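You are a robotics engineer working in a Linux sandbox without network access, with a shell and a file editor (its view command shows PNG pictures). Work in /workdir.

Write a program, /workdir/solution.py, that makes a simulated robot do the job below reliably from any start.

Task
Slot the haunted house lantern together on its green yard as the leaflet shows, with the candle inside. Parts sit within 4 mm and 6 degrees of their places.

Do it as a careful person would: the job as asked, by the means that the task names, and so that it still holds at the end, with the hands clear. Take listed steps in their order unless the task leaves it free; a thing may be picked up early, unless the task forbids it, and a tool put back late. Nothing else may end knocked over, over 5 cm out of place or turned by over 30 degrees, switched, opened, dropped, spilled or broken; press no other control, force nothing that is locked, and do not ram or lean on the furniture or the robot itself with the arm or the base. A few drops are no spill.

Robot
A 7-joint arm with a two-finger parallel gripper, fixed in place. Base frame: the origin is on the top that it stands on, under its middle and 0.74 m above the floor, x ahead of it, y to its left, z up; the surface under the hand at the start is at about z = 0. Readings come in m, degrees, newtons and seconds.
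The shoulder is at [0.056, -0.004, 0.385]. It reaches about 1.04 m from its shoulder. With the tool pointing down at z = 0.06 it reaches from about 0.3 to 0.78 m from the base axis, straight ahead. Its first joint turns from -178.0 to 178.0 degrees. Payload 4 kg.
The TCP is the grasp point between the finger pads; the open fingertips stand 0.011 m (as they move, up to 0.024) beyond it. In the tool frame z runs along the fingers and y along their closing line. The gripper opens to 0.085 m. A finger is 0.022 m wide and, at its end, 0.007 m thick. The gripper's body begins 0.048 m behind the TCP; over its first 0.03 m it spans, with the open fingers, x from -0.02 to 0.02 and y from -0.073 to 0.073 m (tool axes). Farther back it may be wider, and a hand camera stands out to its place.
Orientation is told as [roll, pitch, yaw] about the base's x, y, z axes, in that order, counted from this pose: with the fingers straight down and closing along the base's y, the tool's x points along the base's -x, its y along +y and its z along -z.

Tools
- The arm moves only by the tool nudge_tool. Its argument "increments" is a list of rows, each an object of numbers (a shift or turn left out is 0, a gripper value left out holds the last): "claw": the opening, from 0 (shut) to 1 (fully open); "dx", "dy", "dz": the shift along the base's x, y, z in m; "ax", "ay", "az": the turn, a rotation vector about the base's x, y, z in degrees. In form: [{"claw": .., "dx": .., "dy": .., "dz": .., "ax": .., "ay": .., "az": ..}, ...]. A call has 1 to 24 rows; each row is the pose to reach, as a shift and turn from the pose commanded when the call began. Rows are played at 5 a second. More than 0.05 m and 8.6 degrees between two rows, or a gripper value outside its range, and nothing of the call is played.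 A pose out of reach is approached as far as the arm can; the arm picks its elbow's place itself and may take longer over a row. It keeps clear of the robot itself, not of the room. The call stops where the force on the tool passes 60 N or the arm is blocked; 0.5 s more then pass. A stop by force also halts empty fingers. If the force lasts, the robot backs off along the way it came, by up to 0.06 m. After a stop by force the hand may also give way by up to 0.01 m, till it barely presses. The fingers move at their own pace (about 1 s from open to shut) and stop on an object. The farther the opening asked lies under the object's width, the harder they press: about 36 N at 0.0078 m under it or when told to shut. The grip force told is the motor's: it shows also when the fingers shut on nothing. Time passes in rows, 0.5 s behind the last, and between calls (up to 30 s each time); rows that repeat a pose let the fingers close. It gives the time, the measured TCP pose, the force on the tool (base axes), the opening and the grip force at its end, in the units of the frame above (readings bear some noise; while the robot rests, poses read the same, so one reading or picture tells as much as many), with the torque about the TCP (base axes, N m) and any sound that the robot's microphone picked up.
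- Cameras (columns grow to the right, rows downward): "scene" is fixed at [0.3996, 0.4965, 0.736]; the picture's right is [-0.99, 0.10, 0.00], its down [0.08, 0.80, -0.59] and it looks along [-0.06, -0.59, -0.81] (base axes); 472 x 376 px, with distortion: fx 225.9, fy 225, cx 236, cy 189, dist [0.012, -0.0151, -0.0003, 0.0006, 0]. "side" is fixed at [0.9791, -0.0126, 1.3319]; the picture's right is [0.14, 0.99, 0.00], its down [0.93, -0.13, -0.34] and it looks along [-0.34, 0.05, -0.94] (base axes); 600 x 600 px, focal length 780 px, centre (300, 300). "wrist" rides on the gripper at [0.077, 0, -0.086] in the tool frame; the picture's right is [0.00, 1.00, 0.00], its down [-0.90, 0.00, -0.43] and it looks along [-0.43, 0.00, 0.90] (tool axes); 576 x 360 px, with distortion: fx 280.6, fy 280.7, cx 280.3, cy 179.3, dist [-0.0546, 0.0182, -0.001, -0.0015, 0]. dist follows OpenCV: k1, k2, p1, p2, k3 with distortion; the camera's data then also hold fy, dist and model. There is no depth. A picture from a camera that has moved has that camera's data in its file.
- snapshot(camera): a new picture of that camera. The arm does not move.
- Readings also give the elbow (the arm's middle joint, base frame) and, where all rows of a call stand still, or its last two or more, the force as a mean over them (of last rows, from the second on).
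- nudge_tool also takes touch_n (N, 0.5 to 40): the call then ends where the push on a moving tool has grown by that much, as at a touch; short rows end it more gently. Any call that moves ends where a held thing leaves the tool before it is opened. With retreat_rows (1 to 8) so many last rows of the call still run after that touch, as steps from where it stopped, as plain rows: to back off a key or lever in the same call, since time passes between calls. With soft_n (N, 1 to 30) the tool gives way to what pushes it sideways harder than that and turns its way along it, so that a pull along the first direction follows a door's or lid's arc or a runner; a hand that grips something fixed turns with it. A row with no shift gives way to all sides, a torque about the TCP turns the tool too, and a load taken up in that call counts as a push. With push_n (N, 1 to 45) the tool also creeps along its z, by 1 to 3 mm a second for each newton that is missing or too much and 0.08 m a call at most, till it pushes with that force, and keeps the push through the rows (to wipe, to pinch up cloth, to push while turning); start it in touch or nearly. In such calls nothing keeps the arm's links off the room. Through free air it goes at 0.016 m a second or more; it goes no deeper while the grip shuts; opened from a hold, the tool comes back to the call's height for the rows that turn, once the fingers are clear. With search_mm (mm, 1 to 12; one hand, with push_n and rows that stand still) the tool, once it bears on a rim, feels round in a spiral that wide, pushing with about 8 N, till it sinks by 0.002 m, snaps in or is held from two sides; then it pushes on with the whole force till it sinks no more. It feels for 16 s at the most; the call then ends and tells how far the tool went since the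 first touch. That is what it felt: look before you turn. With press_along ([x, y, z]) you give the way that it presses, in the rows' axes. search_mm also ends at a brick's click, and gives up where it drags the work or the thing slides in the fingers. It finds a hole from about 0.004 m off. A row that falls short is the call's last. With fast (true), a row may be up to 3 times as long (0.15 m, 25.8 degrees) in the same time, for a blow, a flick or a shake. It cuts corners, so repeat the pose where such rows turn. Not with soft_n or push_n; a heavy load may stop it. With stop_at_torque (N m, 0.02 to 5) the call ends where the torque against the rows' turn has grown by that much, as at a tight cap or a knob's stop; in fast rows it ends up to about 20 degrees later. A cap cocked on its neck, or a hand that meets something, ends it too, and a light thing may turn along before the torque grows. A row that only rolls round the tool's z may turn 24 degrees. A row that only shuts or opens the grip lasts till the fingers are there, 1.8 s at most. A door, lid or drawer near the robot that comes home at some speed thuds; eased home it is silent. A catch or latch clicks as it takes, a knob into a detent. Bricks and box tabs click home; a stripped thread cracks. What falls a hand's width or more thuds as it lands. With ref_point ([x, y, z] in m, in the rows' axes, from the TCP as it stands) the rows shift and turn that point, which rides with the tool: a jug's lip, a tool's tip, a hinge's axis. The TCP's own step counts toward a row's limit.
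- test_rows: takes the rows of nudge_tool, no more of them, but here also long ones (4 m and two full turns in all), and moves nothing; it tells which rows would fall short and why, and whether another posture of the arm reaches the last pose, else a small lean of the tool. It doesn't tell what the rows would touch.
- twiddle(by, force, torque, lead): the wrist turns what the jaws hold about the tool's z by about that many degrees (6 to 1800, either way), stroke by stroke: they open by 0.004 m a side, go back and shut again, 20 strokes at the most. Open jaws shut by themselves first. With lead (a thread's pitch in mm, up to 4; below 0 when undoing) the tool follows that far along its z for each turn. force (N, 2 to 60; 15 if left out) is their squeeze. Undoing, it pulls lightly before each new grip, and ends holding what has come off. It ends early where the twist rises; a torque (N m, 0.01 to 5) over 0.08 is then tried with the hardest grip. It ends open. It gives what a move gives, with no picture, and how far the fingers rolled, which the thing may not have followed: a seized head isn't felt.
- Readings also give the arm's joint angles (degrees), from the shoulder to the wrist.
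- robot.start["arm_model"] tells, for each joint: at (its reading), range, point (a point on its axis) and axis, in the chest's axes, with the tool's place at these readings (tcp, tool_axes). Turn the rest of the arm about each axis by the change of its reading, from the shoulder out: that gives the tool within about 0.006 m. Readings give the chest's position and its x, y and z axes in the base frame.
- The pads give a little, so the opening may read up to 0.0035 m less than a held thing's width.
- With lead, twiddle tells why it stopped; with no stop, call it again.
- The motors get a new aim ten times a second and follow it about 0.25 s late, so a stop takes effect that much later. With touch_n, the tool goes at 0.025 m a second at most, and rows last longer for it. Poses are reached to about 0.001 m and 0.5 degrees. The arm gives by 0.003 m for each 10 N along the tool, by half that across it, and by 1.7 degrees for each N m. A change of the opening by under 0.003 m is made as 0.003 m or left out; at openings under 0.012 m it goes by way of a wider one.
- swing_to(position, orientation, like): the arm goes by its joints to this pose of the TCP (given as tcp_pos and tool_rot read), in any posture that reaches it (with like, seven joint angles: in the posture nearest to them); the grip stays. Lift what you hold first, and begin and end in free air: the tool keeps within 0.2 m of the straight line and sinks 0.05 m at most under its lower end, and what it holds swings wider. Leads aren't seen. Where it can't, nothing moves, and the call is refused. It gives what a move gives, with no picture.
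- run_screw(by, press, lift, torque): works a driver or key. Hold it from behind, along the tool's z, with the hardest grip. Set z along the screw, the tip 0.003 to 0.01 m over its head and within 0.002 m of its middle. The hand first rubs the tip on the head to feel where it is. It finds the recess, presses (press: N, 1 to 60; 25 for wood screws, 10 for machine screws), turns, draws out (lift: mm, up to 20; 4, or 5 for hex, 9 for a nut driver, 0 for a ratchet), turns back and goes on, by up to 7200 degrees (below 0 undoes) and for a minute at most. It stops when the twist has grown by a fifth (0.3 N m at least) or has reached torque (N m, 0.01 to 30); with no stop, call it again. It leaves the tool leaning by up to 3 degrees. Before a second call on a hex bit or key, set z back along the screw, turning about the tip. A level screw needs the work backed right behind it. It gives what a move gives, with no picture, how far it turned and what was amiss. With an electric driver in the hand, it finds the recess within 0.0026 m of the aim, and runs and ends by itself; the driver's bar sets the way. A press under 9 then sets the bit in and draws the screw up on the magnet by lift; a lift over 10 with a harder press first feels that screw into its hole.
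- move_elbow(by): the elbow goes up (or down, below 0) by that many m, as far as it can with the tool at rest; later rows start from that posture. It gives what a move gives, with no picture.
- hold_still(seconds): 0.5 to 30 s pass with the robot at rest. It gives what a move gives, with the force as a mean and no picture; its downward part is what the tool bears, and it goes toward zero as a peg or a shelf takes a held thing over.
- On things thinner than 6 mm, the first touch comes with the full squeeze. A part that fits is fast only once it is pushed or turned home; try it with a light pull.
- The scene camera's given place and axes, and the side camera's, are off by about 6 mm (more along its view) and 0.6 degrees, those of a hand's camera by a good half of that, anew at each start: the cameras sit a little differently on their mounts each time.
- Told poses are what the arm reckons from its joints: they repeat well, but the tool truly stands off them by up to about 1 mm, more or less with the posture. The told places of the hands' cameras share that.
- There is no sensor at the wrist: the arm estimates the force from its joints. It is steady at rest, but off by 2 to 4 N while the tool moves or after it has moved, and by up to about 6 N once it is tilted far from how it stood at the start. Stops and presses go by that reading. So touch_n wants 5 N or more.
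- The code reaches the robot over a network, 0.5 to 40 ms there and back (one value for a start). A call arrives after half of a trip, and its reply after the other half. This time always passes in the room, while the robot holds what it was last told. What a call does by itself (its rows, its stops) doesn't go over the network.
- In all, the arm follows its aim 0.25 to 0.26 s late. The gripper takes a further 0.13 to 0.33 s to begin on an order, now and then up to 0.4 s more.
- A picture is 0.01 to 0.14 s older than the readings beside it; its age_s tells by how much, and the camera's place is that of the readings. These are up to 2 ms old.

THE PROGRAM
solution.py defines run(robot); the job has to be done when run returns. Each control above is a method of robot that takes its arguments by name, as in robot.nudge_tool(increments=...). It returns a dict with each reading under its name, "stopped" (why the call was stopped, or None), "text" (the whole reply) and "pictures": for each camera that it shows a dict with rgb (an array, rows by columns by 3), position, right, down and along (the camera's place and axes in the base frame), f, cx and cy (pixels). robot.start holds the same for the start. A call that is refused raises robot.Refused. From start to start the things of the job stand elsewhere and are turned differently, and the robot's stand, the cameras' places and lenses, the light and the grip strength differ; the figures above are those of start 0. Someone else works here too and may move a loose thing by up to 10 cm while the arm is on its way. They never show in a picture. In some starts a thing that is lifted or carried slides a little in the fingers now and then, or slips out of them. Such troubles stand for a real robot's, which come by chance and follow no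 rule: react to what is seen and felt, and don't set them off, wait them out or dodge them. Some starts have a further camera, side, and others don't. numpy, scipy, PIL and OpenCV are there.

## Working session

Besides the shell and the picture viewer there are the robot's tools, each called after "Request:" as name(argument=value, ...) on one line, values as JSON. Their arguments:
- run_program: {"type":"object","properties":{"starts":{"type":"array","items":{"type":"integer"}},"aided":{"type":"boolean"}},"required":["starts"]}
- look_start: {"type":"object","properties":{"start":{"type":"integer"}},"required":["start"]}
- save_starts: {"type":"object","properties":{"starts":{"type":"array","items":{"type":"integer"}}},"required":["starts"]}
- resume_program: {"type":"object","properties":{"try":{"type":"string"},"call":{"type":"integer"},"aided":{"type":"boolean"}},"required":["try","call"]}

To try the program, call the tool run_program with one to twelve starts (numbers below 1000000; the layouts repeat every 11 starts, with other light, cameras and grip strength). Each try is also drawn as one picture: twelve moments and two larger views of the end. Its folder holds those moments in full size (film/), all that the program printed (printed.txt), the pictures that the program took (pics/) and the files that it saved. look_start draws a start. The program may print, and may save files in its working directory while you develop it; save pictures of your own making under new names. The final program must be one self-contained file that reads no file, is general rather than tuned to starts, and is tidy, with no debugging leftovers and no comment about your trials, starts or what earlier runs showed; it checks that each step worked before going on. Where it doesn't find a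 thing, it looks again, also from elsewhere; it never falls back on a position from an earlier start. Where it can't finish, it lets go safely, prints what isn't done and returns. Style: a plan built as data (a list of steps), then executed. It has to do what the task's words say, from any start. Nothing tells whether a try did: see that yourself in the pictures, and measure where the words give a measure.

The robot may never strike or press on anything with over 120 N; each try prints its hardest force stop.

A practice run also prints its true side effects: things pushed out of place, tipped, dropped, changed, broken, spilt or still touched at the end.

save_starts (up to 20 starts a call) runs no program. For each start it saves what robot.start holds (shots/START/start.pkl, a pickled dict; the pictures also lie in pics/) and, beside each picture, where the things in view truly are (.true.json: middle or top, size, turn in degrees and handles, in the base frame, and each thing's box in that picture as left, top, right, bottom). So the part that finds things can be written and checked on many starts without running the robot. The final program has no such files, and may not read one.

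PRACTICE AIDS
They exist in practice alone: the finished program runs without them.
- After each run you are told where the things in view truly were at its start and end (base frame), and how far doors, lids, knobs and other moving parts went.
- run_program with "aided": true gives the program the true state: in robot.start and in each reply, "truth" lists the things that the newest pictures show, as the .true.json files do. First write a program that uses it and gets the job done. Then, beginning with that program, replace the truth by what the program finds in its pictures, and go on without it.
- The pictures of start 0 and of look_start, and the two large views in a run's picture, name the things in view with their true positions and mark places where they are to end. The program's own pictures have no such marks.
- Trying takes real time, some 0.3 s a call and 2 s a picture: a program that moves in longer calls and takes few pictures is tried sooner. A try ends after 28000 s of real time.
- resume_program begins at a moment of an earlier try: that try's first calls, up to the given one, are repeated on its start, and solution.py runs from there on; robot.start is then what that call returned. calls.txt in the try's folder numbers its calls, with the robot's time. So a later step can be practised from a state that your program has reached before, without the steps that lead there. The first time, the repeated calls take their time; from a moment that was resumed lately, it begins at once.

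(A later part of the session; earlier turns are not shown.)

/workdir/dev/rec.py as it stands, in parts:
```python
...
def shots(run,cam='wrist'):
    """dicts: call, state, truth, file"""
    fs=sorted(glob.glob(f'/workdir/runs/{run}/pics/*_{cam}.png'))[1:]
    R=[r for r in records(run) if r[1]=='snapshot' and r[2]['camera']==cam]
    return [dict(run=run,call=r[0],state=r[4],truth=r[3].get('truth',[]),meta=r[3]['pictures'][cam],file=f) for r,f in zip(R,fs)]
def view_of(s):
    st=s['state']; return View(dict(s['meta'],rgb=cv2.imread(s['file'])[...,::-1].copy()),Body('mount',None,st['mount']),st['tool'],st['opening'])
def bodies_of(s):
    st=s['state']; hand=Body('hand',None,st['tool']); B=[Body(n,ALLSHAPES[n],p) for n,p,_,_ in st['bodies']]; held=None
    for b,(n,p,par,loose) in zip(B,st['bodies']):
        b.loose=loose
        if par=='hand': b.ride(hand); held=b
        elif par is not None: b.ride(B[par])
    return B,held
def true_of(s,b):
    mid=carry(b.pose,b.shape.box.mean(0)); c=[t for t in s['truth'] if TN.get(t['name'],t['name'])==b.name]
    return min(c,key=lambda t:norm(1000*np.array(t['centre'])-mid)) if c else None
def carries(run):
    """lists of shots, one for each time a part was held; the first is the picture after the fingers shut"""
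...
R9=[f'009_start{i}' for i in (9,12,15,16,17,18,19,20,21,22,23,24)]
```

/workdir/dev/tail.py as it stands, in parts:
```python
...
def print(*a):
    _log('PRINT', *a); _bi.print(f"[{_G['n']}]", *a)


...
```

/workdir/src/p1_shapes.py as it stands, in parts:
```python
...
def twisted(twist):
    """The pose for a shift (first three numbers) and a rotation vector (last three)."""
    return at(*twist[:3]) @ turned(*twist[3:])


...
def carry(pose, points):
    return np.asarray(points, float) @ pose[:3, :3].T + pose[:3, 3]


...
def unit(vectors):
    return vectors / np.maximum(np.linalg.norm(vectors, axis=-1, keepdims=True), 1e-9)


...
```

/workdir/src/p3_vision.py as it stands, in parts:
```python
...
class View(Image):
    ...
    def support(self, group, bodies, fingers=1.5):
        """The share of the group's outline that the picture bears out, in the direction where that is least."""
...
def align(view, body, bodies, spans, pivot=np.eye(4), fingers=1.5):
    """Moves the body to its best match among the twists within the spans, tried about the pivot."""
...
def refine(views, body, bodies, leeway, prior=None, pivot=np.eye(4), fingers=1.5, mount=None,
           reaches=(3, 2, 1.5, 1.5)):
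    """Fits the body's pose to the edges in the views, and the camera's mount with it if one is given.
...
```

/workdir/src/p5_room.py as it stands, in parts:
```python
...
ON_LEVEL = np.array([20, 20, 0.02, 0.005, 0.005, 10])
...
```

```bash
cd /workdir && cat src/p5_room.py src/p6_job.py
```

```text
# ---------------------------------------------------------------- what is known of the room

CEILING = 290.0     # where nothing has been seen, things may stand this high
ON_LEVEL = np.array([20, 20, 0.02, 0.005, 0.005, 10])


def hand_points(opening):
    return np.vstack([hand_shape(int(round(opening))).skin, CAMERA_HOUSING.skin])


class Skyline:
    """How high things stand over each place of the table."""
    CELL, HALF = 10.0, 120

    def __init__(self, bodies):
        self.seen = np.zeros((2 * self.HALF + 1,) * 2, np.float32)
        for body in bodies:
            points = carry(body.pose, body.shape.skin)
            np.maximum.at(self.seen, self.cells(points), points[:, 2])
        away = cv2.distanceTransform((self.seen == 0).astype(np.uint8), cv2.DIST_L2, 5)
        self.unseen = CEILING * ramp(away, 45 / self.CELL, 135 / self.CELL)
        self.heights = np.maximum(cv2.dilate(self.seen, np.ones((5, 5), np.uint8)) + 18, self.unseen)

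    def cells(self, points):
        return tuple(np.clip(np.round(points[:, :2] / self.CELL).astype(int) + self.HALF, 0, 2 * self.HALF).T)

    def lift(self, points, heights=None):
        """How far the points have to be raised to pass over everything."""
        return float(np.max((self.heights if heights is None else heights)[self.cells(points)] - points[:, 2]))


def clearance(points, bodies, enough=20.0):
    """The least distance from the points to the bodies and the table."""
    least = min(enough, points[:, 2].min())
    for body in bodies:
        local = carry(inv(body.pose), points)
        local = local[((local > body.shape.box[0] - least) & (local < body.shape.box[1] + least)).all(1)
                      if least > 0 else ((local > body.shape.box[0]) & (local < body.shape.box[1])).all(1)]
        if len(local):
            least = min(least, float(body.shape.distance(local).min()))
    return least


class Room:
    """Finds things with the cameras and takes the hand about among them."""

    def __init__(self, arm):
        self.arm, self.bodies, self.held = arm, [], None
        self.mount = Body("mount", None, inv(arm.tool) @ told_pose(arm.robot.start["pictures"]["wrist"]))
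        self.doubt = 16.0     # how far the hand camera may stand from where it is taken to be
        self.fixed_cameras = [name for name in arm.robot.start["pictures"] if name != "wrist"]

    def others(self, body):
        return [other for other in self.bodies if other is not body]

    def skyline(self):
        return Skyline(self.others(self.held))

    def load(self):
        """Points all over the hand and what it holds, in the tool frame."""
        held = [carry(self.held.local, self.held.shape.skin)] if self.held else []
        return np.vstack([hand_points(self.arm.opening)] + held)

    def travel(self, goal):
        """Goes up, over everything and down to the goal."""
        skyline, load = self.skyline(), self.load()
        way = self.arm.reach.way(self.arm.aim, goal)
        needs = np.array([pose[2, 3] + max(skyline.lift(carry(pose, load)), 0) for pose in way])
        needs = np.max([needs, np.r_[needs[1:], 0], np.r_[0, needs[:-1]]], 0)
        heights = np.minimum(np.maximum.accumulate(needs), np.maximum.accumulate(needs[::-1])[::-1])
        way = [self.arm.reach.pulled_in(raised(pose, height - pose[2, 3])) for pose, height in zip(way, heights)]
        if not self.arm.glide(*way, goal):
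            raise Trouble("the arm was stopped on its way")

    def look(self):
        picture = self.arm.robot.snapshot(camera="wrist")["pictures"]["wrist"]
        return View(picture, self.mount, self.arm.tool, self.arm.opening)

    def look_from_afar(self):
        return [View(self.arm.robot.snapshot(camera=name)["pictures"][name]) for name in self.fixed_cameras]

    def vantage(self, point, distance, yaw=None, lean=10):
        """A free pose from which the hand camera looks at the point, with about that yaw and lean."""
        skyline, load, options = self.skyline(), self.load()[::5], []
        yaw = heading(self.arm.tool) if yaw is None else yaw
        for turn, tilt in itertools.product(range(-180, 180, 30), range(-40, 41, 10)):
            pose = at(yaw=yaw + turn) @ turned(0, tilt, 0) @ DOWN
            pose = at(*point - carry(pose @ self.mount.pose, distance * unit(np.array([0, -0.2, 1])))) @ pose
            lift = max(skyline.lift(carry(pose, load)), 0)
            pulled = self.arm.reach.pulled_in(raised(pose, lift))
            if self.arm.reach.slack(pulled) > -1:
                options.append((abs(turn) / 60 + abs(tilt - lean) / 15 + norm(gap(pose, pulled)[0]) / 30, pulled))
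        if not options:
            raise Trouble("no pose within reach looks at that place")
        return min(options, key=lambda option: option[0])[1]

    def look_at(self, point, distance, **wishes):
        self.travel(self.vantage(np.asarray(point), distance, **wishes))
        return self.look()

    def backing(self, view, body):
        return view.support(riders(body, self.bodies), self.bodies)

    def confirms(self, view, part):
        """Whether the view shows the part where it is taken to be."""
        return view.support([part], self.bodies) > 0.15

    def recognise(self, view, body, radius=130):
        """Fits a body on its level to the view, where it was or else nearby; tells whether it is there."""
        def fitted(pose, spans):
            body.pose = pose
            align(view, body, self.bodies, np.add(spans, (0, 0, self.doubt, 0, 0, 0)))
            refine([view], body, self.bodies, ON_LEVEL + self.doubt * np.array([0, 0, 1, 0.05, 0.05, 0]))
            return self.backing(view, body), body.pose

        before = body.pose
        score, pose = fitted(before, (4, 4, 0, 0, 0, 1.5))
        if score < 0.6:
            body.pose = before
            guesses = sweep([view], body, self.bodies, before[:2, 3], radius, 4)
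            score, pose = max([(score, pose)] + [fitted(guess, (6, 6, 0, 0, 0, 4)) for _, guess in guesses],
                              key=lambda fit: fit[0])
        body.pose = pose if score > 0.45 else before
        return score > 0.45

    def hunt(self, body, spots):
        """Looks the table over from one spot after another until a close look confirms the body."""
        family = riders(body, self.bodies)
        views = self.look_from_afar()
        for spot in spots:
            self.bodies = [other for other in self.bodies if other not in family]
            views.append(self.look_at(np.r_[spot, 0], 480))
            for _, guess in sweep(views[-1:] * 2 + views, body, family, (350, 0), 750, 10, count=2):
                body.pose = guess
                self.bodies = [other for other in self.bodies if other not in family]
                view = self.look_at(guess[:3, 3], 380)
                self.bodies += family
                if self.recognise(view, body):
                    return
        raise Trouble(f"the {body.name} is not to be seen")

    def calibrate(self, yard):
        """Finds the hand camera's true place on the hand from pictures of the yard from several sides."""
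        views = []
        first = min(heading(yard.pose) + np.array([90, 270]),
                    key=lambda yaw: abs(wrapped(yaw - self.arm.reach.joints(self.arm.tool)[0] - 90)))
        for turn, aside, lean, distance in ((0, 90, 10, 330), (0, -90, -10, 260), (90, 0, -20, 250),
                                            (180, -90, 30, 300), (180, 90, 0, 260)):
            views.append(self.look_at(carry(yard.pose, (aside, 0, 0)), distance, yaw=first + turn, lean=lean))
            yard.pose = at(*yard.pose[:2, 3], YARD_TOP, heading(yard.pose))
            refine(views, yard, self.bodies, (20, 20, 0.3, 0.005, 0.005, 10), mount=self.mount,
                   reaches=(10, 6, 4, 2.5, 1.5))
        if min(self.backing(view, yard) for view in views) > 0.6:
            self.doubt = 0.0
        return not self.doubt


# ---------------------------------------------------------------- the job

# base: the body that has the place; local: the part's pose on it; depth: how far the part sinks into it
Seat = namedtuple("Seat", "base local depth")
# grip: the tool's pose in the part's frame; turn: how far the part is turned from the seat's way round
Hold = namedtuple("Hold", "grip turn")
OFFSETS = [(0, 0), (2, 0), (-2, 0), (0, 1.5), (0, -1.5), (4, 0), (-4, 0), (6.5, 0), (-6.5, 0)]


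class Part(Body):
    def __init__(self, name, board, x, y):
        self.kind = KINDS[name]
        self.home = Seat(board, at(x, y, 0 if self.kind.flat else self.kind.sink), self.kind.sink * self.kind.flat)
        self.turns = range(0, 360, 30 if name == "candle" else 180)     # the turns that leave it looking the same
        self.headroom = self.kind.shape.box[1, 2] - self.kind.grip + 45
        super().__init__(name, self.kind.shape, self.home.local, board)


def place_of(seat, turn=0):
    return seat.base.pose @ seat.local @ at(yaw=turn)


class Job:
    def __init__(self, robot):
        self.arm = Arm(robot)
        self.room = Room(self.arm)
        self.yard = Body("yard", YARD, at(z=YARD_TOP))
        self.parts, self.placed = [], {}

    def survey(self):
        arm, room = self.arm, self.room
        arm.glide(raised(arm.aim, max(CEILING + 40 - arm.tool[2, 3], 0)))
        bearing = arm.reach.joints(arm.tool)[0]
        arm.swing(at(*arm.tool[:3, 3], bearing + 40) @ DOWN)
        around = [carry(at(yaw=bearing + turn), (480, 0, 0))[:2] for turn in (0, 35, -35, 70, -70)]
        room.bodies.append(self.yard)
        for _ in range(3):
            room.hunt(self.yard, around)
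            if room.calibrate(self.yard):
                break
        for name, shape in BOARDS.items():
            board = Body(name, shape, at(z=BOARD_TOP))
            parts = [Part(kind, board, x, y) for kind, x, y, _ in PACKING[name]]
            room.bodies += [board] + parts
            beside = [carry(self.yard.pose, (x, 0, 0))[:2] for x in ((-200, 200) if not self.parts else (200, -200))]
            room.hunt(board, beside + around)
            self.parts += parts
        for part in self.parts:
            part.loose = not part.kind.flat

    def seat_of(self, step):
        base = self.yard if step.onto == "yard" else next(p for p in self.placed.values() if p.name == step.onto)
        return Seat(base, at(step.x, step.y, step.z, step.yaw), KINDS[step.kind].sink)

    def cost_at(self, pose, opening, obstacles, skyline):
        """How awkward it is to come straight down to that pose with the hand."""
        slack = min(self.arm.reach.slack(raised(pose, height)) for height in (0, 125))
        if slack < 0:
            return 1000 - slack
        points = hand_points(opening)
        free = min(clearance(carry(raised(pose, height), points), obstacles, 8) + height / 10 for height in (0, 20, 50))
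        unseen = max(skyline.lift(carry(pose, points), skyline.unseen), 0)
        return 0.05 * max(25 - slack, 0) + max(8 - free, 0) ** 2 + unseen / 20 + abs(self.arm.reach.joints(pose)[6]) / 300

    def choose_hold(self, part, seat):
        kind, skyline, others, options = part.kind, self.room.skyline(), self.room.others(part), []
        for lean in (0, 10, -10, 20, -20, 30, -30, 40, -40):
            if options and min(options, key=lambda option: option[0])[0] < abs(lean) / 8:
                break
            grip = at(z=kind.grip) @ turned(0, lean, 0) @ DOWN @ at(z=19 - fingertip(kind.width))
            take = {t: self.cost_at(part.pose @ at(yaw=t) @ grip, kind.width + 28, self.room.bodies, skyline) for t in part.turns}
            put = {t: self.cost_at(place_of(seat, t) @ grip, kind.width + 14, others, skyline) for t in part.turns}
            for first, second in itertools.product(part.turns, part.turns):
                rolls = [self.arm.reach.joints(pose @ grip)[6] for pose in (part.pose @ at(yaw=first), place_of(seat, second))]
                cost = take[first] + put[second] + abs(lean) / 8 + abs(rolls[0] - rolls[1]) / 150
                options.append((cost, Hold(at(yaw=first) @ grip, second - first)))
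        cost, hold = min(options, key=lambda option: option[0])
        if cost > 60:
            raise Trouble("no hold was found that fits both places")
        return hold

    def sight(self, part):
        """Measures the part from where the hand hovers; tells whether it was seen."""
        room, view, before = self.room, self.room.look(), part.pose
        if not room.recognise(view, part if part.loose else part.parent):
            return False
        if part.name == "candle":
            part.pose = at(*part.pose[:3, 3], heading(before))
        return room.confirms(view, part)

    def locate(self, part):
        """Looks for the part from farther off and from several sides."""
        room, spot = self.room, part.pose[:3, 3] * (1, 1, 0)
        for turn in (0, 90, 180):
            view = room.look_at(spot, 330, yaw=heading(self.arm.tool) + turn)
            for body in room.bodies:
                if body.parent is None and body is not part and view.shows(body.pose[None, :3, 3])[0]:
                    room.recognise(view, body)
            if (not part.loose or room.recognise(view, part)) and room.confirms(view, part):
                return
        raise Trouble(f"the {part.name} is not to be seen")

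    def fetch(self, part, seat):
        arm, room, kind = self.arm, self.room, part.kind
        arm.grip(kind.width + 28)
        for _ in range(5):
            hold, before = self.choose_hold(part, seat), part.pose
            room.travel(raised(part.pose @ hold.grip, part.headroom))
            if not self.sight(part):
                self.locate(part)
            elif norm(twist_of(inv(before) @ part.pose)) < 8:
                goal = part.pose @ hold.grip
                if arm.glide(raised(goal, part.headroom), goal, stride=5, touch_n=9):
                    break
                arm.glide(raised(arm.aim, part.headroom))
        else:
            raise Trouble("the hand did not get to the part")
        arm.grip(0)
        if abs(arm.opening - kind.width) > 3:
            raise Trouble("the fingers did not shut on the part")
        part.ride(arm.hand)
        room.held = part
        self.centre_in_fingers(part)
        room.look()
        if not arm.glide(raised(arm.aim, kind.sink + 8), stride=6):
            raise Trouble("the part did not come out")
        return hold

    @staticmethod
    def centre_in_fingers(part):
        """The pads turn a part flat against themselves and take it to their middle."""
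        across = part.local[:3, 1] if part.name != "candle" else np.cross(part.local[:3, 2], np.cross((0, 1, 0), part.local[:3, 2]))
        turn = np.degrees(np.cross(across, (0, np.sign(across[1]), 0)))
        pads = carry(part.local, (0, 0, KINDS[part.name].grip))
        part.local = at(pads[0], 0, pads[2]) @ turned(*turn) @ at(*-pads) @ part.local

    def check_grip(self, part):
        if abs(self.arm.opening - part.kind.width) > 3:
            raise Trouble("the part has left the fingers")

    def sight_held(self, part, seat):
        """Measures what the part goes onto."""
        self.check_grip(part)
        room, ground = self.room, seat.base.parent or seat.base
        view = room.look()
        if not room.recognise(view, ground):
            view = room.look_at(ground.pose[:3, 3], 380)
            if not room.recognise(view, ground):
                raise Trouble(f"the {ground.name} is not where it was")
        return view

    def roomiest(self, part, place, height, shifts):
        """The shift that keeps the part farthest from its neighbours at that height over its place."""
        others = self.room.others(part)
        return max((at(*shift) for shift in shifts),
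                   key=lambda shift: clearance(carry(raised(place @ shift, height), part.shape.skin), others, 4))

    def bring(self, part, seat, turn):
        """Takes the held part to just over its seat."""
        arm, room, low = self.arm, self.room, seat.depth + 12
        for _ in range(5):
            place = place_of(seat, turn)
            shift = self.roomiest(part, place, low, [(0, 0), (4, 0), (-4, 0), (0, 4), (0, -4)])
            lift = room.skyline().lift(carry(place @ shift, part.shape.skin))
            room.travel(raised(place @ shift @ inv(part.local), lift))
            self.sight_held(part, seat)
            goal = place_of(seat, turn) @ shift @ inv(part.local)
            if norm(twist_of(inv(arm.aim) @ raised(goal, lift))) < 10:
                arm.glide(raised(goal, lift), raised(goal, low), stride=5, touch_n=9)
                self.check_grip(part)
                if arm.tool[2, 3] - goal[2, 3] < low + 12:
                    return
                arm.glide(raised(arm.aim, lift))
        raise Trouble("the way down to the part's place is not free")

    def press(self, part, place, depth):
        """Lowers the held part onto that place until it bears; tells how high above it the part stopped."""
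        arm, goal = self.arm, place @ inv(part.local)
        arm.glide(raised(goal, arm.aim[2, 3] - goal[2, 3]), raised(goal, depth + 4), stride=5, touch_n=12)
        if not arm.reply["stopped"]:
            arm.glide(raised(goal, -5), stride=3, touch_n=12)
        self.check_grip(part)
        return arm.tool[2, 3] - goal[2, 3]

    def insert(self, part, seat, turn):
        """Feels the held part into its seat. A touch beside the seat shows how far it has slid in the fingers."""
        arm = self.arm
        for attempt, offset in enumerate(OFFSETS):
            self.sight_held(part, seat)
            place = place_of(seat, turn)
            height = self.press(part, place @ at(*offset), seat.depth)
            if height > 3.5 and seat.depth and attempt % 3 == 0:
                arm.glide(raised(arm.tool, seat.depth + 4))
                aside = self.roomiest(part, place, seat.depth + 6, [(0, 5), (0, -5)])
                slid = self.press(part, place @ aside, height + seat.depth) - seat.depth
                part.pose, height = raised(part.pose, -slid), height - slid
                if height < 3.5:
                    arm.glide(raised(arm.tool, 5))
                    height = self.press(part, place @ at(*offset), seat.depth)
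            if height < 3.5 or not seat.depth:
                return
            arm.glide(raised(arm.tool, seat.depth + 4))
        raise Trouble("the part does not go in")

    def put(self, part, seat, turn):
        arm, room = self.arm, self.room
        self.bring(part, seat, turn)
        self.insert(part, seat, turn)
        arm.aim = arm.tool
        arm.grip(part.kind.width + 14)
        room.held, part.parent, part.local, part.loose = None, seat.base, seat.local @ at(yaw=turn), not seat.depth
        arm.glide(raised(arm.aim, part.headroom), stride=15)
        if not room.confirms(room.look(), part):
            self.locate(part)

    def recover(self, part, hold):
        """Frees the hand after a trouble and finds the part again."""
        arm, room = self.arm, self.room
        if room.held and abs(arm.opening - part.kind.width) < 3:
            return self.put(part, part.home, hold.turn)
        if room.held:
            room.held, part.loose = None, True
            part.parent, part.local = None, at(*part.pose[:2, 3], BOARD_TOP + part.kind.sink)
        arm.grip(part.kind.width + 28)
        arm.glide(raised(arm.aim, part.headroom), stride=15)
        self.locate(part)

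    def do(self, step):
        seat, hold = self.seat_of(step), None
        part = min((p for p in self.parts if p.name == step.kind and p not in self.placed.values()),
                   key=lambda p: norm(p.pose[:3, 3] - place_of(seat)[:3, 3]))
        for _ in range(4):
            try:
                hold = self.fetch(part, seat)
                self.put(part, seat, hold.turn)
                self.placed[step] = part
                return
            except Trouble as trouble:
                print(f"Step {step.number}, {step.kind}: {trouble}.")
                self.recover(part, hold)
        raise Trouble("it did not work after several goes")


def run(robot):
    job = Job(robot)
    job.survey()
    for step in PLAN:
        try:
            job.do(step)
        except Trouble as trouble:
            print("TROUBLE", step, trouble)
            break
    for turn in (0, 90, 90):
        view = job.room.look_at(job.yard.pose[:3, 3], 350, yaw=heading(job.arm.tool) + turn)
        job.room.recognise(view, job.yard)
        for part in job.placed.values():
            job.room.confirms(view, part)
```

```bash
cd /workdir && cat dev/tail.py dev/rec.py dev/hf.py dev/t17.py dev/lib.py dev/fake.py dev/sh.sh; ls runs runs/009*/ | head -60
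```

```text
# ================= development logging =================
import pickle as _pk, time as _tm, traceback as _tb, builtins as _bi
np.set_printoptions(suppress=True, linewidth=220, precision=2)
_G = {'n': 0, 'truth': [], 'job': None, 'log': None, 'notes': [], 'local': None}


def _log(*a):
    _bi.print(*a, file=_G['log'], flush=True)


def print(*a):
    _log('PRINT', *a); _bi.print(f"[{_G['n']}]", *a)


def _tw(p): return np.round(np.r_[p[:3, 3], heading(p)], 1)


class _Recorder:
    def __init__(self, robot):
        self._r, self.start, self.Refused = robot, robot.start, robot.Refused
        self._f = open('record.pkl', 'wb')
        self._keep('start', {}, robot.start)

    def _keep(self, name, kw, reply):
        job = _G['job']
        state = None
        if job is not None and name == 'snapshot':
            every = list(job.room.bodies)
            state = dict(mount=job.room.mount.pose, tool=job.arm.tool, opening=job.arm.opening,
                         bodies=[(b.name, b.pose, every.index(b.parent) if b.parent in every else ('hand' if b.parent else None), b.loose) for b in every])
        slim = reply
        if isinstance(reply, dict):
            slim = {k: v for k, v in reply.items() if k != 'text'}
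            if reply.get('pictures'):
                slim['pictures'] = {c: {k: v for k, v in p.items() if k != 'rgb'} for c, p in reply['pictures'].items()}
        _pk.dump((_G['n'], name, {k: v for k, v in kw.items() if k != 'increments'}, slim, state), self._f); self._f.flush()
        if isinstance(reply, dict) and 'truth' in reply:
            _G['truth'] = reply['truth']

    def __getattr__(self, name):
        def call(**kw):
            _G['n'] += 1
            for hook in _HOOKS:
                kw = hook(self._r, name, kw) or kw
            try:
                reply = getattr(self._r, name)(**kw)
            except self.Refused as e:
                _log(f"  [{_G['n']}] {name} REFUSED {e}")
                self._keep(name, kw, ('refused', str(e)))
                raise
            self._keep(name, kw, reply)
            if name == 'test_rows':
                _log(f"  [{_G['n']}] test_rows {reply['text'][:300]}")
            elif name != 'snapshot':
                opts = {k: v for k, v in kw.items() if k not in ('increments', 'like', 'position', 'orientation')}
                std = ('clock', 'tcp_pos', 'tool_rot', 'contact_force', 'wrist_torque', 'gripper_', 'joint', 'elbow', 'chest', 'stopped', 'mean force')
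                extra = [l for l in reply['text'].split('\n') if l and not l.startswith(std)]
                _log(f"  [{_G['n']}] {name[:5]} {len(kw.get('increments', []))} {opts or ''} t={reply['clock']:.0f} p={np.round(1000 * np.array(reply['tcp_pos']), 1)} r={reply['tool_rot']} F={reply['contact_force']} w={1000 * reply['gripper_width']:.1f} q={np.round(reply['joint angles']).astype(int)}",
                     ('STOP ' + reply['stopped'][:110]) if reply['stopped'] else '', ' / '.join(extra)[:300])
            else:
                _log(f"  [{_G['n']}] snapshot {kw['camera']}")
            return reply
        return call


_HOOKS = []


def _wrap(cls, name, after):
    inner = getattr(cls, name, None)
    if inner is None:
        return

    def outer(self, *a, **k):
        t = _tm.process_time()
        try:
            out = inner(self, *a, **k)
        except Trouble as e:
            _log(f'{name} raises {e}')
            raise
        try:
            after(self, out, round(_tm.process_time() - t, 1), *a, **k)
        except Exception:
            _log(_tb.format_exc())
        return out
    setattr(cls, name, outer)


_TN = {'bat': 'rooftop bat', 'fence': 'picket fence', 'tree': 'bare tree', 'candle': 'battery candle', 'roof': 'tower roof',
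       'yard': 'lantern yard', 'parts board': 'lantern parts board', 'fittings board': 'lantern fittings board'}


def _true(body):
    mid = carry(body.pose, body.shape.box.mean(0))
    c = [t for t in _G['truth'] if t['name'] == _TN.get(body.name, body.name)]
    if not c:
        return ''
    t = min(c, key=lambda t: norm(1000 * np.array(t['centre']) - mid))
    return f"TRUE-est {np.round(body.pose[:3, :3].T @ (1000 * np.array(t['centre']) - mid), 1)} yaw {wrapped(t['yaw'] - heading(body.pose), 180):.1f} tilt {t.get('tilt')}"


_wrap(Room, 'recognise', lambda s, o, t, v, b, **k: _log(f'recognise {b.name} {o} {_tw(b.pose)} back={s.backing(v, b):.2f} {_true(b)} cpu={t}'))
_wrap(Room, 'confirms', lambda s, o, t, v, b, **k: _log(f'confirms {b.name} {o} back={v.support([b], s.bodies):.2f} paint={v.painted(b, s.bodies):.2f} {_true(b)}'))
_wrap(Room, 'calibrate', lambda s, o, t, y: _log(f'calibrate {o} mount {twist_of(s.mount.pose)} yard {twist_of(y.pose)} {_true(y)}'))
_wrap(Job, 'choose_hold', lambda s, o, t, p, st: _log(f'== {p.name} hold {twist_of(o.grip @ DOWN)} turn {o.turn} cpu={t}'))
_wrap(Job, 'sight_held', lambda s, v, t, p, st: _log(f"held {p.name} back={v.support([p], s.room.bodies, 0.3):.2f} {_true(p)}"))
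_wrap(Job, 'press', lambda s, o, t, p, *a: _log(f"press {p.name} {o:.1f}"))
_init = Job.__init__
def _new_init(self, robot):
    _init(self, robot); _G['job'] = self
Job.__init__ = _new_init
_run = run


def run(robot):
    _G['log'] = open('log.txt', 'w')
    r = _Recorder(robot)
    try:
        _run(r)
    except Exception:
        _log(_tb.format_exc())
        raise
    finally:
        r._f.close(); _G['log'].close()
exec(open('/workdir/dev/lib.py').read())
ALLSHAPES={'yard':YARD,**BOARDS,**{k:v.shape for k,v in KINDS.items()}}
def records(run):
    f=open(f'/workdir/runs/{run}/record.pkl','rb'); out=[]
    while True:
        try: out.append(pickle.load(f))
        except EOFError: return out
def shots(run,cam='wrist'):
    """dicts: call, state, truth, file"""
    fs=sorted(glob.glob(f'/workdir/runs/{run}/pics/*_{cam}.png'))[1:]
    R=[r for r in records(run) if r[1]=='snapshot' and r[2]['camera']==cam]
    return [dict(run=run,call=r[0],state=r[4],truth=r[3].get('truth',[]),meta=r[3]['pictures'][cam],file=f) for r,f in zip(R,fs)]
def view_of(s):
    st=s['state']; return View(dict(s['meta'],rgb=cv2.imread(s['file'])[...,::-1].copy()),Body('mount',None,st['mount']),st['tool'],st['opening'])
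def bodies_of(s):
    st=s['state']; hand=Body('hand',None,st['tool']); B=[Body(n,ALLSHAPES[n],p) for n,p,_,_ in st['bodies']]; held=None
    for b,(n,p,par,loose) in zip(B,st['bodies']):
        b.loose=loose
        if par=='hand': b.ride(hand); held=b
        elif par is not None: b.ride(B[par])
    return B,held
def true_of(s,b):
    mid=carry(b.pose,b.shape.box.mean(0)); c=[t for t in s['truth'] if TN.get(t['name'],t['name'])==b.name]
    return min(c,key=lambda t:norm(1000*np.array(t['centre'])-mid)) if c else None
def carries(run):
    """lists of shots, one for each time a part was held; the first is the picture after the fingers shut"""
    out=[];cur=None
    for s in shots(run):
        h=[b for b in s['state']['bodies'] if b[2]=='hand']
        if not h: cur=None; continue
        if cur is None: cur=[]; out.append(cur)
        cur.append(s)
    return out
R9=[f'009_start{i}' for i in (9,12,15,16,17,18,19,20,21,22,23,24)]
exec(open('/workdir/dev/rec.py').read())
def poses_of(twists):
    poses = np.tile(np.eye(4), (len(twists), 1, 1))
    poses[:, :3, :3], poses[:, :3, 3] = Rotation.from_rotvec(twists[:, 3:], degrees=True).as_matrix(), twists[:, :3]
    return poses
def rarity(line):
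    """Weights that let a few short edges count as much as the long ones that run another way."""
    return 1 / np.sqrt(((line.normals @ line.normals.T) ** 8).sum(1))
def agreement(view, body, bodies, fingers):
    line = view.outline([body], bodies, fingers)
    if not len(line.points): return -99
    offsets, strength = view.measure(line.pixels, line.normals, 1.5)
    across = np.abs(line.lines @ view.tool[:3, 1]) > 0.9
    fit = strength * np.exp(-(offsets / 0.8) ** 2)
    return (fit[across] - P['b']).sum() / 2 + (P['w'] * (fit[~across].mean()) if (~across).any() else 0)
P=dict(b=0.25,w=3.0,K=14)
def fit_held(view, part, bodies, spans=(9, 18, 16)):
    frame, prior = view.tool @ at(z=10), part.pose
    pivot = inv(prior) @ frame
    line = view.outline([part], bodies, 0.3)
    across = np.abs(line.lines @ view.tool[:3, 1]) > 0.9
    pick = np.r_[thinned(np.flatnonzero(across), 30), thinned(np.flatnonzero(~across), 30)]
    weights = np.where(across[pick], 0.5, P['w'] / 30)
    grid = np.array(list(itertools.product(np.arange(-spans[0], spans[0] + .1, 1), [0], np.arange(-8, spans[1] + .1, 1), [0], np.arange(-spans[2], spans[2] + .1, 1), [0])), float)
    moves = frame @ poses_of(grid) @ inv(frame)
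    spots = view.project(np.einsum("gij,nj->gni", moves[:, :3, :3], line.points[pick]) + moves[:, None, :3, 3])
    spots = np.clip(np.round(spots).astype(int), 0, view.size - 1)
    maps = np.array([cv2.GaussianBlur(cv2.dilate(m, np.ones((2, 2), np.uint8)) * 0 + m, (0, 0), 0.8) for m in view.edge_maps])
    cost = lambda t: ((t[..., [0, 2, 4]] / (5, 16, 10)) ** 2).sum(-1) * 0.3
    scores = maps[direction_bins(line.normals[pick]), spots[..., 1], spots[..., 0]] @ weights - cost(grid)
    starts = [np.zeros(6)]
    for _ in range(P['K']):
        starts.append(grid[scores.argmax()])
        scores[np.linalg.norm(grid - starts[-1], axis=1) < 3] = -9
    fits = []
    for i, twist in enumerate(starts):
        part.pose = frame @ twisted(twist) @ inv(frame) @ prior
        refine([view], part, bodies, (2, 0.2, 2, 0.1, 2, 0.1) if i else (0.2, 0.2, 0.2, 0.1, 0.1, 0.1), pivot=pivot, fingers=0.3, reaches=(2.5, 1.5))
        t = twist_of(inv(frame) @ part.pose @ pivot)
        fits.append((agreement(view, part, bodies, 0.3) - cost(t) - (0.4 if i else 0), t, part.pose))
    best = max(fits, key=lambda f: f[0]); part.pose = best[2]
    return best, fits
def evaluate(runs,only=None,verbose=False):
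    rows=[]
    for run in runs:
        for c in carries(run):
            B,h=bodies_of(c[0])
            if only and h.name not in only: continue
            v=view_of(c[0]); refine([v],h,B,(1.5,0.5,0.3,0.3,0.3,0.3),pivot=inv(h.local),fingers=0.3); loc=h.local; t0=true_of(c[0],h)
            if t0 and t0['tilt']>3: continue
            for i,s in enumerate(c[1:5]):
                B,h=bodies_of(s); t=true_of(s,h); h.local=loc; v=view_of(s); T=v.tool; fx=unit(T[:3,0]*(1,1,0))
                if not t or s['state']['opening']<3: continue
                err=lambda: (lambda e: np.array([e@fx,e[2],t['tilt']-np.degrees(np.arccos(min(h.pose[2,2],1)))]))(1000*np.array(t['centre'])-carry(h.pose,h.shape.box.mean(0)))
                e0=err(); best,fits=fit_held(v,h,B); e1=err(); loc=h.local
                rows.append((run,s['call'],h.name,e0,e1,best[1][[0,2,4]],best[0],fits[0][0]))
                if abs(e1[0])>1.8 or abs(e1[1])>2.5 or abs(e1[2])>2 or np.abs(e0).max()>2.5 or verbose: print(run[4:],s['call'],h.name,'before',e0.round(1),'after',e1.round(1),'twist',best[1][[0,2,4]].round(1),'%.1f vs %.1f'%(best[0],fits[0][0]),'BAD' if abs(e1[0])>1.8 or abs(e1[1])>2.5 or abs(e1[2])>2 else '')
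    return rows
if __name__=='__main__':
    r=evaluate([f'009_start{i}' for i in sys.argv[1:]]); print(len(r))
exec(open('/workdir/dev/hf.py').read().split("if __name__")[0])
def true_pose(s,h,sign):
    t=true_of(s,h); T=s['state']['tool']; mid=h.shape.box.mean(0)
    up=at(*h.pose[:3,3],heading(h.pose))@turned(0,sign*t['tilt'],0); e=1000*np.array(t['centre'])-carry(up,mid); e-=T[:3,1]*(e@T[:3,1])
    return at(*e)@up
if __name__=='__main__':
  ims=[]
  for n,call in ((23,57),(15,141),(12,169),(23,197),(19,244),(12,90)):
    c=[c for c in carries(f'009_start{n}') if any(s['call']==call for s in c)][0]; s=[s for s in c if s['call']==call][0]
    B,h=bodies_of(c[0]); refine([view_of(c[0])],h,B,(1.5,0.5,0.3,0.3,0.3,0.3),pivot=inv(h.local),fingers=0.3); loc=h.local
    B,h=bodies_of(s); h.local=loc; v=view_of(s); x=int(v.project(carry(v.tool,[(0,0,20)]))[0,0]); cut=lambda im: im[120:960,3*x-35:3*x+35]
    ims.append(cut(draw(v,[h],B,k=3,fingers=99,gamma=0.55))); p0=h.pose
    best,_=fit_held(v,h,B); ims.append(cut(draw(v,[h],B,k=3,fingers=0.3,gamma=0.55))); out=[]
    for sign in (1,-1):
        h.pose=p0; h.pose=true_pose(s,h,sign); refine([v],h,B,(0.7,0.2,0.7,0.1,0.5,0.1),pivot=inv(h.local),fingers=0.3,reaches=(4,2.5,1.5)); out.append((agreement(v,h,B,0.3),h.pose))
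    sc,h.pose=max(out,key=lambda o:o[0]); ims.append(cut(draw(v,[h],B,k=3,fingers=0.3,gamma=0.55)))
    F=v.tool@at(z=10); print(n,call,h.name,'best %.1f'%best[0],best[1],'true %.1f'%sc,twist_of(inv(F)@h.pose@inv(p0)@F))
  save('a',tile(ims,18))
import glob,pickle,sys,os,json,time
for _f in sorted(glob.glob('/workdir/src/p*.py')): exec(compile(open(_f).read(),_f,'exec'))
np.set_printoptions(suppress=True,linewidth=200,precision=2)
def load(pat): return [pickle.load(open(f,'rb')) for f in sorted(glob.glob(pat))]
def toolof(a):
    T=np.eye(4); T[:3,:3]=Rotation.from_euler('xyz',a['tool_rot'],degrees=True).as_matrix(); T=T@DOWN; T[:3,3]=1000*np.array(a['tcp_pos']); return T
def mkview(s,mount): return View(s['pic'],mount,toolof(s['arm']),1000*s['arm']['gripper_width'])
def draw(view,group,bodies,k=3,crop=None,fingers=1.5,gamma=0.7):
    im=cv2.resize(np.clip((np.maximum(view.rgb,0)/200)**gamma*255,0,255).astype(np.uint8),None,fx=k,fy=k,interpolation=cv2.INTER_CUBIC)
    L=view.outline(group,bodies,fingers)
    if len(L.points):
        o,s=view.measure(L.pixels,L.normals,1.5)
        for p,oo,ss in zip(L.pixels,o,s):
            c=(0,255,255) if ss>0.25 and abs(oo)<0.5 else (255,255,0) if ss>0.25 and abs(oo)<1.1 else (255,0,0)
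            q=(p+0.5)*k-0.5; cv2.circle(im,(int(round(q[0])),int(round(q[1]))),1,c,-1)
    if crop: im=im[crop[1]*k:crop[3]*k,crop[0]*k:crop[2]*k]
    return im
def save(n,im): cv2.imwrite('/workdir/v/'+n+'.png',im[...,::-1])
def tile(ims,n):
    h=max(i.shape[0] for i in ims); w=max(i.shape[1] for i in ims)
    ims=[np.pad(i,((0,h-i.shape[0]),(0,w-i.shape[1]),(0,0))) for i in ims]
    while len(ims)%n: ims.append(ims[0]*0)
    return np.vstack([np.hstack(ims[i:i+n]) for i in range(0,len(ims),n)])
TN={'rooftop bat':'bat','picket fence':'fence','bare tree':'tree','battery candle':'candle','tower roof':'roof','lantern yard':'yard','lantern parts board':'parts board','lantern fittings board':'fittings board'}
def truth_of(n):
    d={}
    for f in glob.glob(f'/workdir/shots/{n}/pics/*.true.json'):
        for t in json.load(open(f))['things']: d[(t['name'],tuple(t['centre']))]=t
    return list(d.values())
def true_bodies(things):
    out=[]
    for t in things:
        n=TN.get(t['name'],t['name']); c=1000*np.array(t['centre'])
        if n=='yard': out.append(Body(n,YARD,at(c[0],c[1],22,t['yaw'])))
        if n in BOARDS:
            b=Body(n,BOARDS[n],at(c[0],c[1],20,t['yaw'])); out.append(b)
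            for k,x,y,tab in PACKING[n]: out.append(Body(k,KINDS[k].shape,at(x,y,0 if tab else KINDS[k].sink),b))
    return out
import re
def picture(run,n,cam='wrist'):
    d=json.load(open(f'/workdir/runs/{run}/pics/{n:03d}_{cam}.json')); d=d.get('camera',d) if isinstance(d.get('camera'),dict) else d
    d['rgb']=cv2.imread(f'/workdir/runs/{run}/pics/{n:03d}_{cam}.png')[...,::-1].copy(); return d
def parse(run):
    """call number -> last arm reading before it"""
    out={}; last=None
    for l in open(f'/workdir/runs/{run}/printed.txt'):
        m=re.match(r'\s+\[(\d+)\] (\w+)',l)
        if not m: continue
        g=re.search(r'p=\[(.*?)\] r=\[(.*?)\].* w=([\d.]+)',l)
        if g: last=dict(tcp_pos=np.array(g[1].split(),float)/1000,tool_rot=[float(x) for x in g[2].split(',')],gripper_width=float(g[3])/1000)
        if m[2]=='snapshot' and 'wrist' in l: out[int(m[1])]=last
    return out
def wrist_pics(run):
    """list of (call number, picture, reading)"""
    A=parse(run); ns=sorted(int(os.path.basename(f)[:3]) for f in glob.glob(f'/workdir/runs/{run}/pics/*_wrist.png'))[1:]
    return [(c,picture(run,n),A[c]) for c,n in zip(sorted(A),ns)]
"""Dry run of the logic with a kinematic robot and no vision, to catch slips of the pen."""
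from lib import *
n=int(sys.argv[1])
start=pickle.load(open(f'../shots/{n}/start.pkl','rb'))
T={b.name:b.pose for b in true_bodies(truth_of(n)) if b.parent is None}
class R:
    class Refused(Exception): pass
    def __init__(s): s.start=start; s.p=toolof(start); s.w=0.085; s.t=0
    def rep(s):
        return dict(tcp_pos=s.p[:3,3]/1000,tool_rot=Rotation.from_matrix((s.p@inv(DOWN))[:3,:3]).as_euler('xyz',degrees=True),gripper_width=s.w,stopped=None,**{'joint angles':job.arm.reach.joints(s.p)})
    def nudge_tool(s,increments,**k):
        assert 1<=len(increments)<=24
        A=np.array([[r[c] for c in('dx','dy','dz','ax','ay','az')] for r in increments]); D=np.diff(np.vstack([np.zeros(6),A]),axis=0)
        assert np.linalg.norm(D[:,:3],axis=1).max()<0.05 and np.linalg.norm(D[:,3:],axis=1).max()<8.6, D
        p0=s.p
        for a in A:
            p=turned(*a[3:])@p0; p[:3,3]=p0[:3,3]+1000*a[:3]; s.p=p
            if job.arm.reach.slack(p)<-12: print('   slack',round(job.arm.reach.slack(p)),p[:3,3],job.arm.reach.joints(p))
        s.t+=0.2*len(A)+0.5
        if 'claw' in increments[-1]: s.w=max(increments[-1]['claw']*0.085,W[0]/1000)
        return s.rep()
    def swing_to(s,position,orientation,like):
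        s.p=toolof(dict(tcp_pos=position,tool_rot=orientation)); return s.rep()
    def snapshot(s,camera): return {'pictures':{camera:start['pictures'][camera]}}
W=[0]
def hunt(self,body,spots):
    self.look_at(np.r_[spots[0],0],480); body.pose=T[body.name]; self.look_at(body.pose[:3,3],380)
Room.hunt=hunt; Room.recognise=lambda *a,**k:True; Room.backing=lambda *a:1; Room.confirms=lambda *a:True
refine=lambda *a,**k:None
r=R(); job=Job(r); job.survey(); print('survey',r.t)
ch=job.choose_hold
def choose(p,st):
    t=time.time(); h=ch(p,st); print(p.name,twist_of(h.grip@DOWN).round(),h.turn,round(time.time()-t,1),round(r.t)); return h
job.choose_hold=choose
for st in PLAN:
    W[0]=KINDS[st.kind].width; job.do(st)
print(r.t)
sh () 
{ 
    awk -v a=$2 -v b=$3 'match($0,/^  \[[0-9]+\]/){n=substr($0,4,RLENGTH-4)+0} n>=a&&n<=b' runs/009_start$1/log.txt | grep -v snapshot | sed 's/ q=\[[^]]*\]//;s/stopped in row/row/;s/: the force on the tool changed by as much as was asked/ touch/;s/cpu.*//' | cut -c1-${4:-170}
}
runs:
002_start1
003_start1
004_start1
005_start1
006_start1
007_start0
007_start2
007_start3
007_start4
008_start10
008_start11
008_start12
008_start13
008_start14
008_start5
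008_start6
008_start7
008_start8
008_start9
009_start12
009_start15
009_start16
009_start17
009_start18
009_start19
009_start20
009_start21
009_start22
009_start23
009_start24
009_start9

runs/009_start12/:
calls.txt
film
film.png
log.txt
pics
printed.txt
record.pkl
solution.py

runs/009_start15/:
calls.txt
film
film.png
log.txt
pics
printed.txt
record.pkl
solution.py

runs/009_start16/:
calls.txt
film
film.png
log.txt
pics
printed.txt
```

View /workdir/start0/pics/000_scene.png

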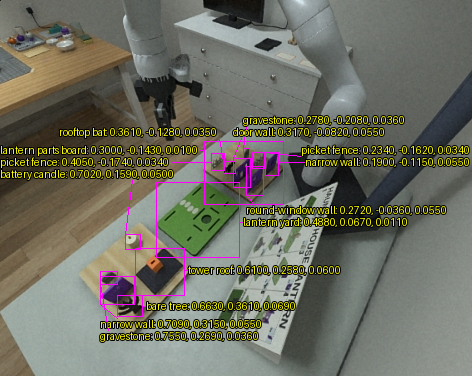

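```bash
cd /workdir && grep -l "left the tool" runs/*/log.txt runs/*/printed.txt; cat > dev/t18.py <<'E'
exec(open('/workdir/dev/rec.py').read())
for run in R9:
    for c in carries(run):
        B,h=bodies_of(c[0]); loc=h.local; T=c[0]['state']['tool']; lean=np.degrees(np.arccos(-T[2,2])); out=[]; last=np.zeros(3)
        for s in c[:4]:
            B,h=bodies_of(s); t=true_of(s,h); h.local=loc; T=s['state']['tool']; fx=unit(T[:3,0]*(1,1,0))
            if not t: continue
            e=1000*np.array(t['centre'])-carry(h.pose,h.shape.box.mean(0)); e=np.array([e@fx,e[2],t['tilt']])
            if np.abs(e-last).max()>1.6: out.append((s['call'],e.round(1))); last=e
        if out or lean>2: print(run[4:],h.name,'lean %.0f'%lean,'sgn %.1f'%np.sign(c[0]['state']['tool'][2,0]),c[0]['call'],*out)
E
python3 dev/t18.py
```

```text
runs/009_start12/log.txt
start9 round-window wall lean 10 sgn -1.0 52
start9 narrow wall lean 30 sgn -1.0 69
start9 narrow wall lean 10 sgn 1.0 86
start9 tree lean 10 sgn -1.0 155
start9 gravestone lean 10 sgn -1.0 174
start9 gravestone lean 20 sgn 1.0 192
start12 round-window wall lean 10 sgn -1.0 53
start12 narrow wall lean 30 sgn -1.0 70
start12 narrow wall lean 10 sgn 1.0 87
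start12 door wall lean 0 sgn 1.0 104 (107, array([ 0.1, -2.9,  1. ]))
start12 tree lean 30 sgn 1.0 165
start12 gravestone lean 10 sgn -1.0 184
start12 gravestone lean 10 sgn -1.0 202
start15 round-window wall lean 10 sgn -1.0 52
start15 narrow wall lean 20 sgn -1.0 69
start15 narrow wall lean 10 sgn 1.0 86
start15 bat lean 0 sgn -1.0 138 (141, array([-0.7, -7.2,  0. ]))
start15 tree lean 10 sgn -1.0 161 (165, array([ -2.2, -14.1,   2. ])) (173, array([ -3.2, -13.4,   5. ]))
start16 narrow wall lean 30 sgn -1.0 68
start16 narrow wall lean 10 sgn 1.0 85
start16 tree lean 10 sgn -1.0 152
start16 gravestone lean 10 sgn -1.0 171
start16 gravestone lean 20 sgn 1.0 189
start17 round-window wall lean 10 sgn -1.0 52 (55, array([-1.5, -4.6,  3. ])) (64, array([-2.9, -4.3,  7. ]))
start17 round-window wall lean 10 sgn -1.0 116 (116, array([ 0.1,  6. , 38. ]))
start17 narrow wall lean 30 sgn -1.0 132
start17 narrow wall lean 10 sgn 1.0 149
start17 roof lean 0 sgn -1.0 183 (186, array([ 0.1, -3.2,  1. ])) (188, array([-0.6, -2.8,  4. ]))
start18 round-window wall lean 10 sgn -1.0 55
start18 narrow wall lean 30 sgn -1.0 72
start18 narrow wall lean 10 sgn 1.0 89
start18 tree lean 10 sgn -1.0 156
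start18 gravestone lean 10 sgn -1.0 175
start18 gravestone lean 20 sgn 1.0 193
start19 round-window wall lean 10 sgn -1.0 52 (55, array([  1.3, -14.4,   0. ]))
start19 narrow wall lean 30 sgn -1.0 74
start19 narrow wall lean 10 sgn 1.0 91
start19 door wall lean 0 sgn 1.0 108 (111, array([ 1.4, -2.3,  0. ]))
start19 roof lean 0 sgn 1.0 125 (125, array([1.7, 0. , 0. ]))
start19 tree lean 10 sgn -1.0 158
start19 gravestone lean 10 sgn -1.0 177 (180, array([-1.5, -2.1,  0. ])) (183, array([-1.8, -6. ,  1. ]))
start19 gravestone lean 20 sgn 1.0 201 (204, array([ 1.7, -2.7,  1. ])) (207, array([ 1.4, -6.2,  2. ]))
start19 fence lean 0 sgn -1.0 224 (227, array([1.8, 0.2, 0. ]))
start19 fence lean 0 sgn -1.0 240 (244, array([ 1.9, -8.4,  0. ]))
start20 round-window wall lean 10 sgn -1.0 52
start20 narrow wall lean 30 sgn -1.0 69
start20 narrow wall lean 10 sgn 1.0 86
start20 tree lean 10 sgn -1.0 153
start20 gravestone lean 10 sgn -1.0 172
start20 gravestone lean 20 sgn 1.0 190
start21 round-window wall lean 20 sgn -1.0 58
start21 narrow wall lean 10 sgn -1.0 75 (78, array([ -0.1, -15.1,  11. ])) (82, array([ -3.9, -15.4,  16. ])) (86, array([ -8.5, -14.7,  24. ]))
start22 round-window wall lean 20 sgn -1.0 52
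start22 narrow wall lean 40 sgn -1.0 68
start22 narrow wall lean 10 sgn 1.0 86
start22 tree lean 30 sgn 1.0 152
start22 gravestone lean 10 sgn -1.0 171
start22 gravestone lean 10 sgn -1.0 189
start22 fence lean 20 sgn -1.0 224
start23 candle lean 10 sgn 1.0 38
start23 round-window wall lean 10 sgn -1.0 54 (57, array([  1.4, -13.2,  11. ]))
start23 narrow wall lean 30 sgn -1.0 108
start23 narrow wall lean 10 sgn 1.0 125
start23 tree lean 30 sgn 1.0 193
start23 gravestone lean 10 sgn -1.0 212
start23 gravestone lean 10 sgn -1.0 230
start23 fence lean 0 sgn -1.0 249 (252, array([ 0.4, -8.6,  0. ]))
start23 fence lean 0 sgn 1.0 271 (274, array([ 0.3, -2.1,  0. ]))
start24 narrow wall lean 10 sgn 1.0 93
start24 tree lean 30 sgn 1.0 159
start24 gravestone lean 10 sgn -1.0 178
start24 gravestone lean 20 sgn 1.0 196
```

```bash
cd /workdir && cat > dev/t19.py <<'E'
exec(open('/workdir/dev/rec.py').read())
import collections
D=collections.defaultdict(list)
for run in R9:
    if run[-2:] in('15','17','21'): continue
    S=shots(run); held=[next((i for i,b in enumerate(s['state']['bodies']) if b[2]=='hand'),None) for s in S]
    for k in range(1,len(S)-1):
        for kind,i in (('pre',held[k+1] if held[k] is None else None),('post',held[k-1] if held[k] is None else None)):
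            if i is None: continue
            B,_=bodies_of(S[k]); v=view_of(S[k]); p=B[i]
            if kind=='pre':
                g=p if p.loose else p.parent; align(v,g,B,(4,4,0,0,0,1.5)); refine([v],g,B,ON_LEVEL)
            a=v.support([p],B); p0=p.pose; w=[]
            for tw in ((0,0,4,0,0,0),(0,0,10,0,0,0),(0,0,3,0,6,0),(0,12,0,0,0,0)):
                p.pose=p0@twisted(np.array(tw,float)); w.append(v.support([p],B))
            D[p.name,kind].append([a]+w)
for k,v in sorted(D.items()):
    v=np.array(v); print(k,len(v),'true min/med %.2f %.2f'%(v[:,0].min(),np.median(v[:,0])),'wrong max',v[:,1:].max(0),'least margin',(v[:,:1]-v[:,1:]).min(0))
E
time python3 dev/t19.py
```

```text
('bat', 'post') 9 true min/med 0.19 0.56 wrong max [0.12 0.25 0.28 0.12] least margin [0.15 0.18 0.13 0.14]
('bat', 'pre') 9 true min/med 0.49 0.62 wrong max [0.22 0.27 0.35 0.13] least margin [0.39 0.32 0.28 0.46]
('candle', 'post') 9 true min/med 0.15 0.27 wrong max [0.2  0.25 0.42 0.11] least margin [ 0.01 -0.1  -0.16  0.08]
('candle', 'pre') 9 true min/med 0.54 0.59 wrong max [0.41 0.3  0.4  0.14] least margin [0.18 0.26 0.21 0.43]
('door wall', 'post') 9 true min/med 0.74 0.96 wrong max [0.93 0.47 0.58 0.08] least margin [-0.06  0.4   0.41  0.66]
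('door wall', 'pre') 9 true min/med 0.95 1.00 wrong max [0.69 0.43 0.58 0.16] least margin [0.31 0.56 0.42 0.84]
('fence', 'post') 18 true min/med 0.19 0.61 wrong max [0.68 0.52 0.69 0.04] least margin [-0.36 -0.16 -0.31  0.18]
('fence', 'pre') 18 true min/med 0.49 0.78 wrong max [0.44 0.55 0.83 0.08] least margin [ 0.08  0.13 -0.12  0.47]
('gravestone', 'post') 18 true min/med 0.24 0.55 wrong max [0.46 0.45 0.46 0.13] least margin [-0.12 -0.01  0.04  0.23]
('gravestone', 'pre') 18 true min/med 0.35 0.54 wrong max [0.35 0.51 0.63 0.05] least margin [-0.   -0.1  -0.28  0.34]
('narrow wall', 'post') 18 true min/med 0.45 0.92 wrong max [1.   0.72 0.75 0.07] least margin [-0.07  0.22 -0.07  0.44]
('narrow wall', 'pre') 18 true min/med 0.96 1.00 wrong max [0.68 0.47 0.75 0.07] least margin [0.32 0.5  0.24 0.91]
('roof', 'post') 10 true min/med 0.04 0.22 wrong max [0.25 0.15 0.34 0.05] least margin [-0.01 -0.01 -0.11 -0.01]
('roof', 'pre') 10 true min/med 0.59 0.62 wrong max [0.48 0.12 0.37 0.03] least margin [0.16 0.48 0.24 0.56]
('round-window wall', 'post') 9 true min/med 0.38 0.99 wrong max [0.77 0.5  0.68 0.09] least margin [0.1  0.18 0.   0.3 ]
('round-window wall', 'pre') 9 true min/med 0.73 0.78 wrong max [0.59 0.32 0.48 0.13] least margin [0.21 0.46 0.32 0.63]
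('tree', 'post') 9 true min/med 0.29 0.49 wrong max [0.72 0.48 0.41 0.07] least margin [-0.2  -0.14 -0.04  0.23]
('tree', 'pre') 9 true min/med 0.46 0.58 wrong max [0.59 0.63 0.39 0.15] least margin [ 0.05 -0.04  0.19  0.4 ]
real	0m56.782s
user	0m55.620s
sys	0m0.395s
```

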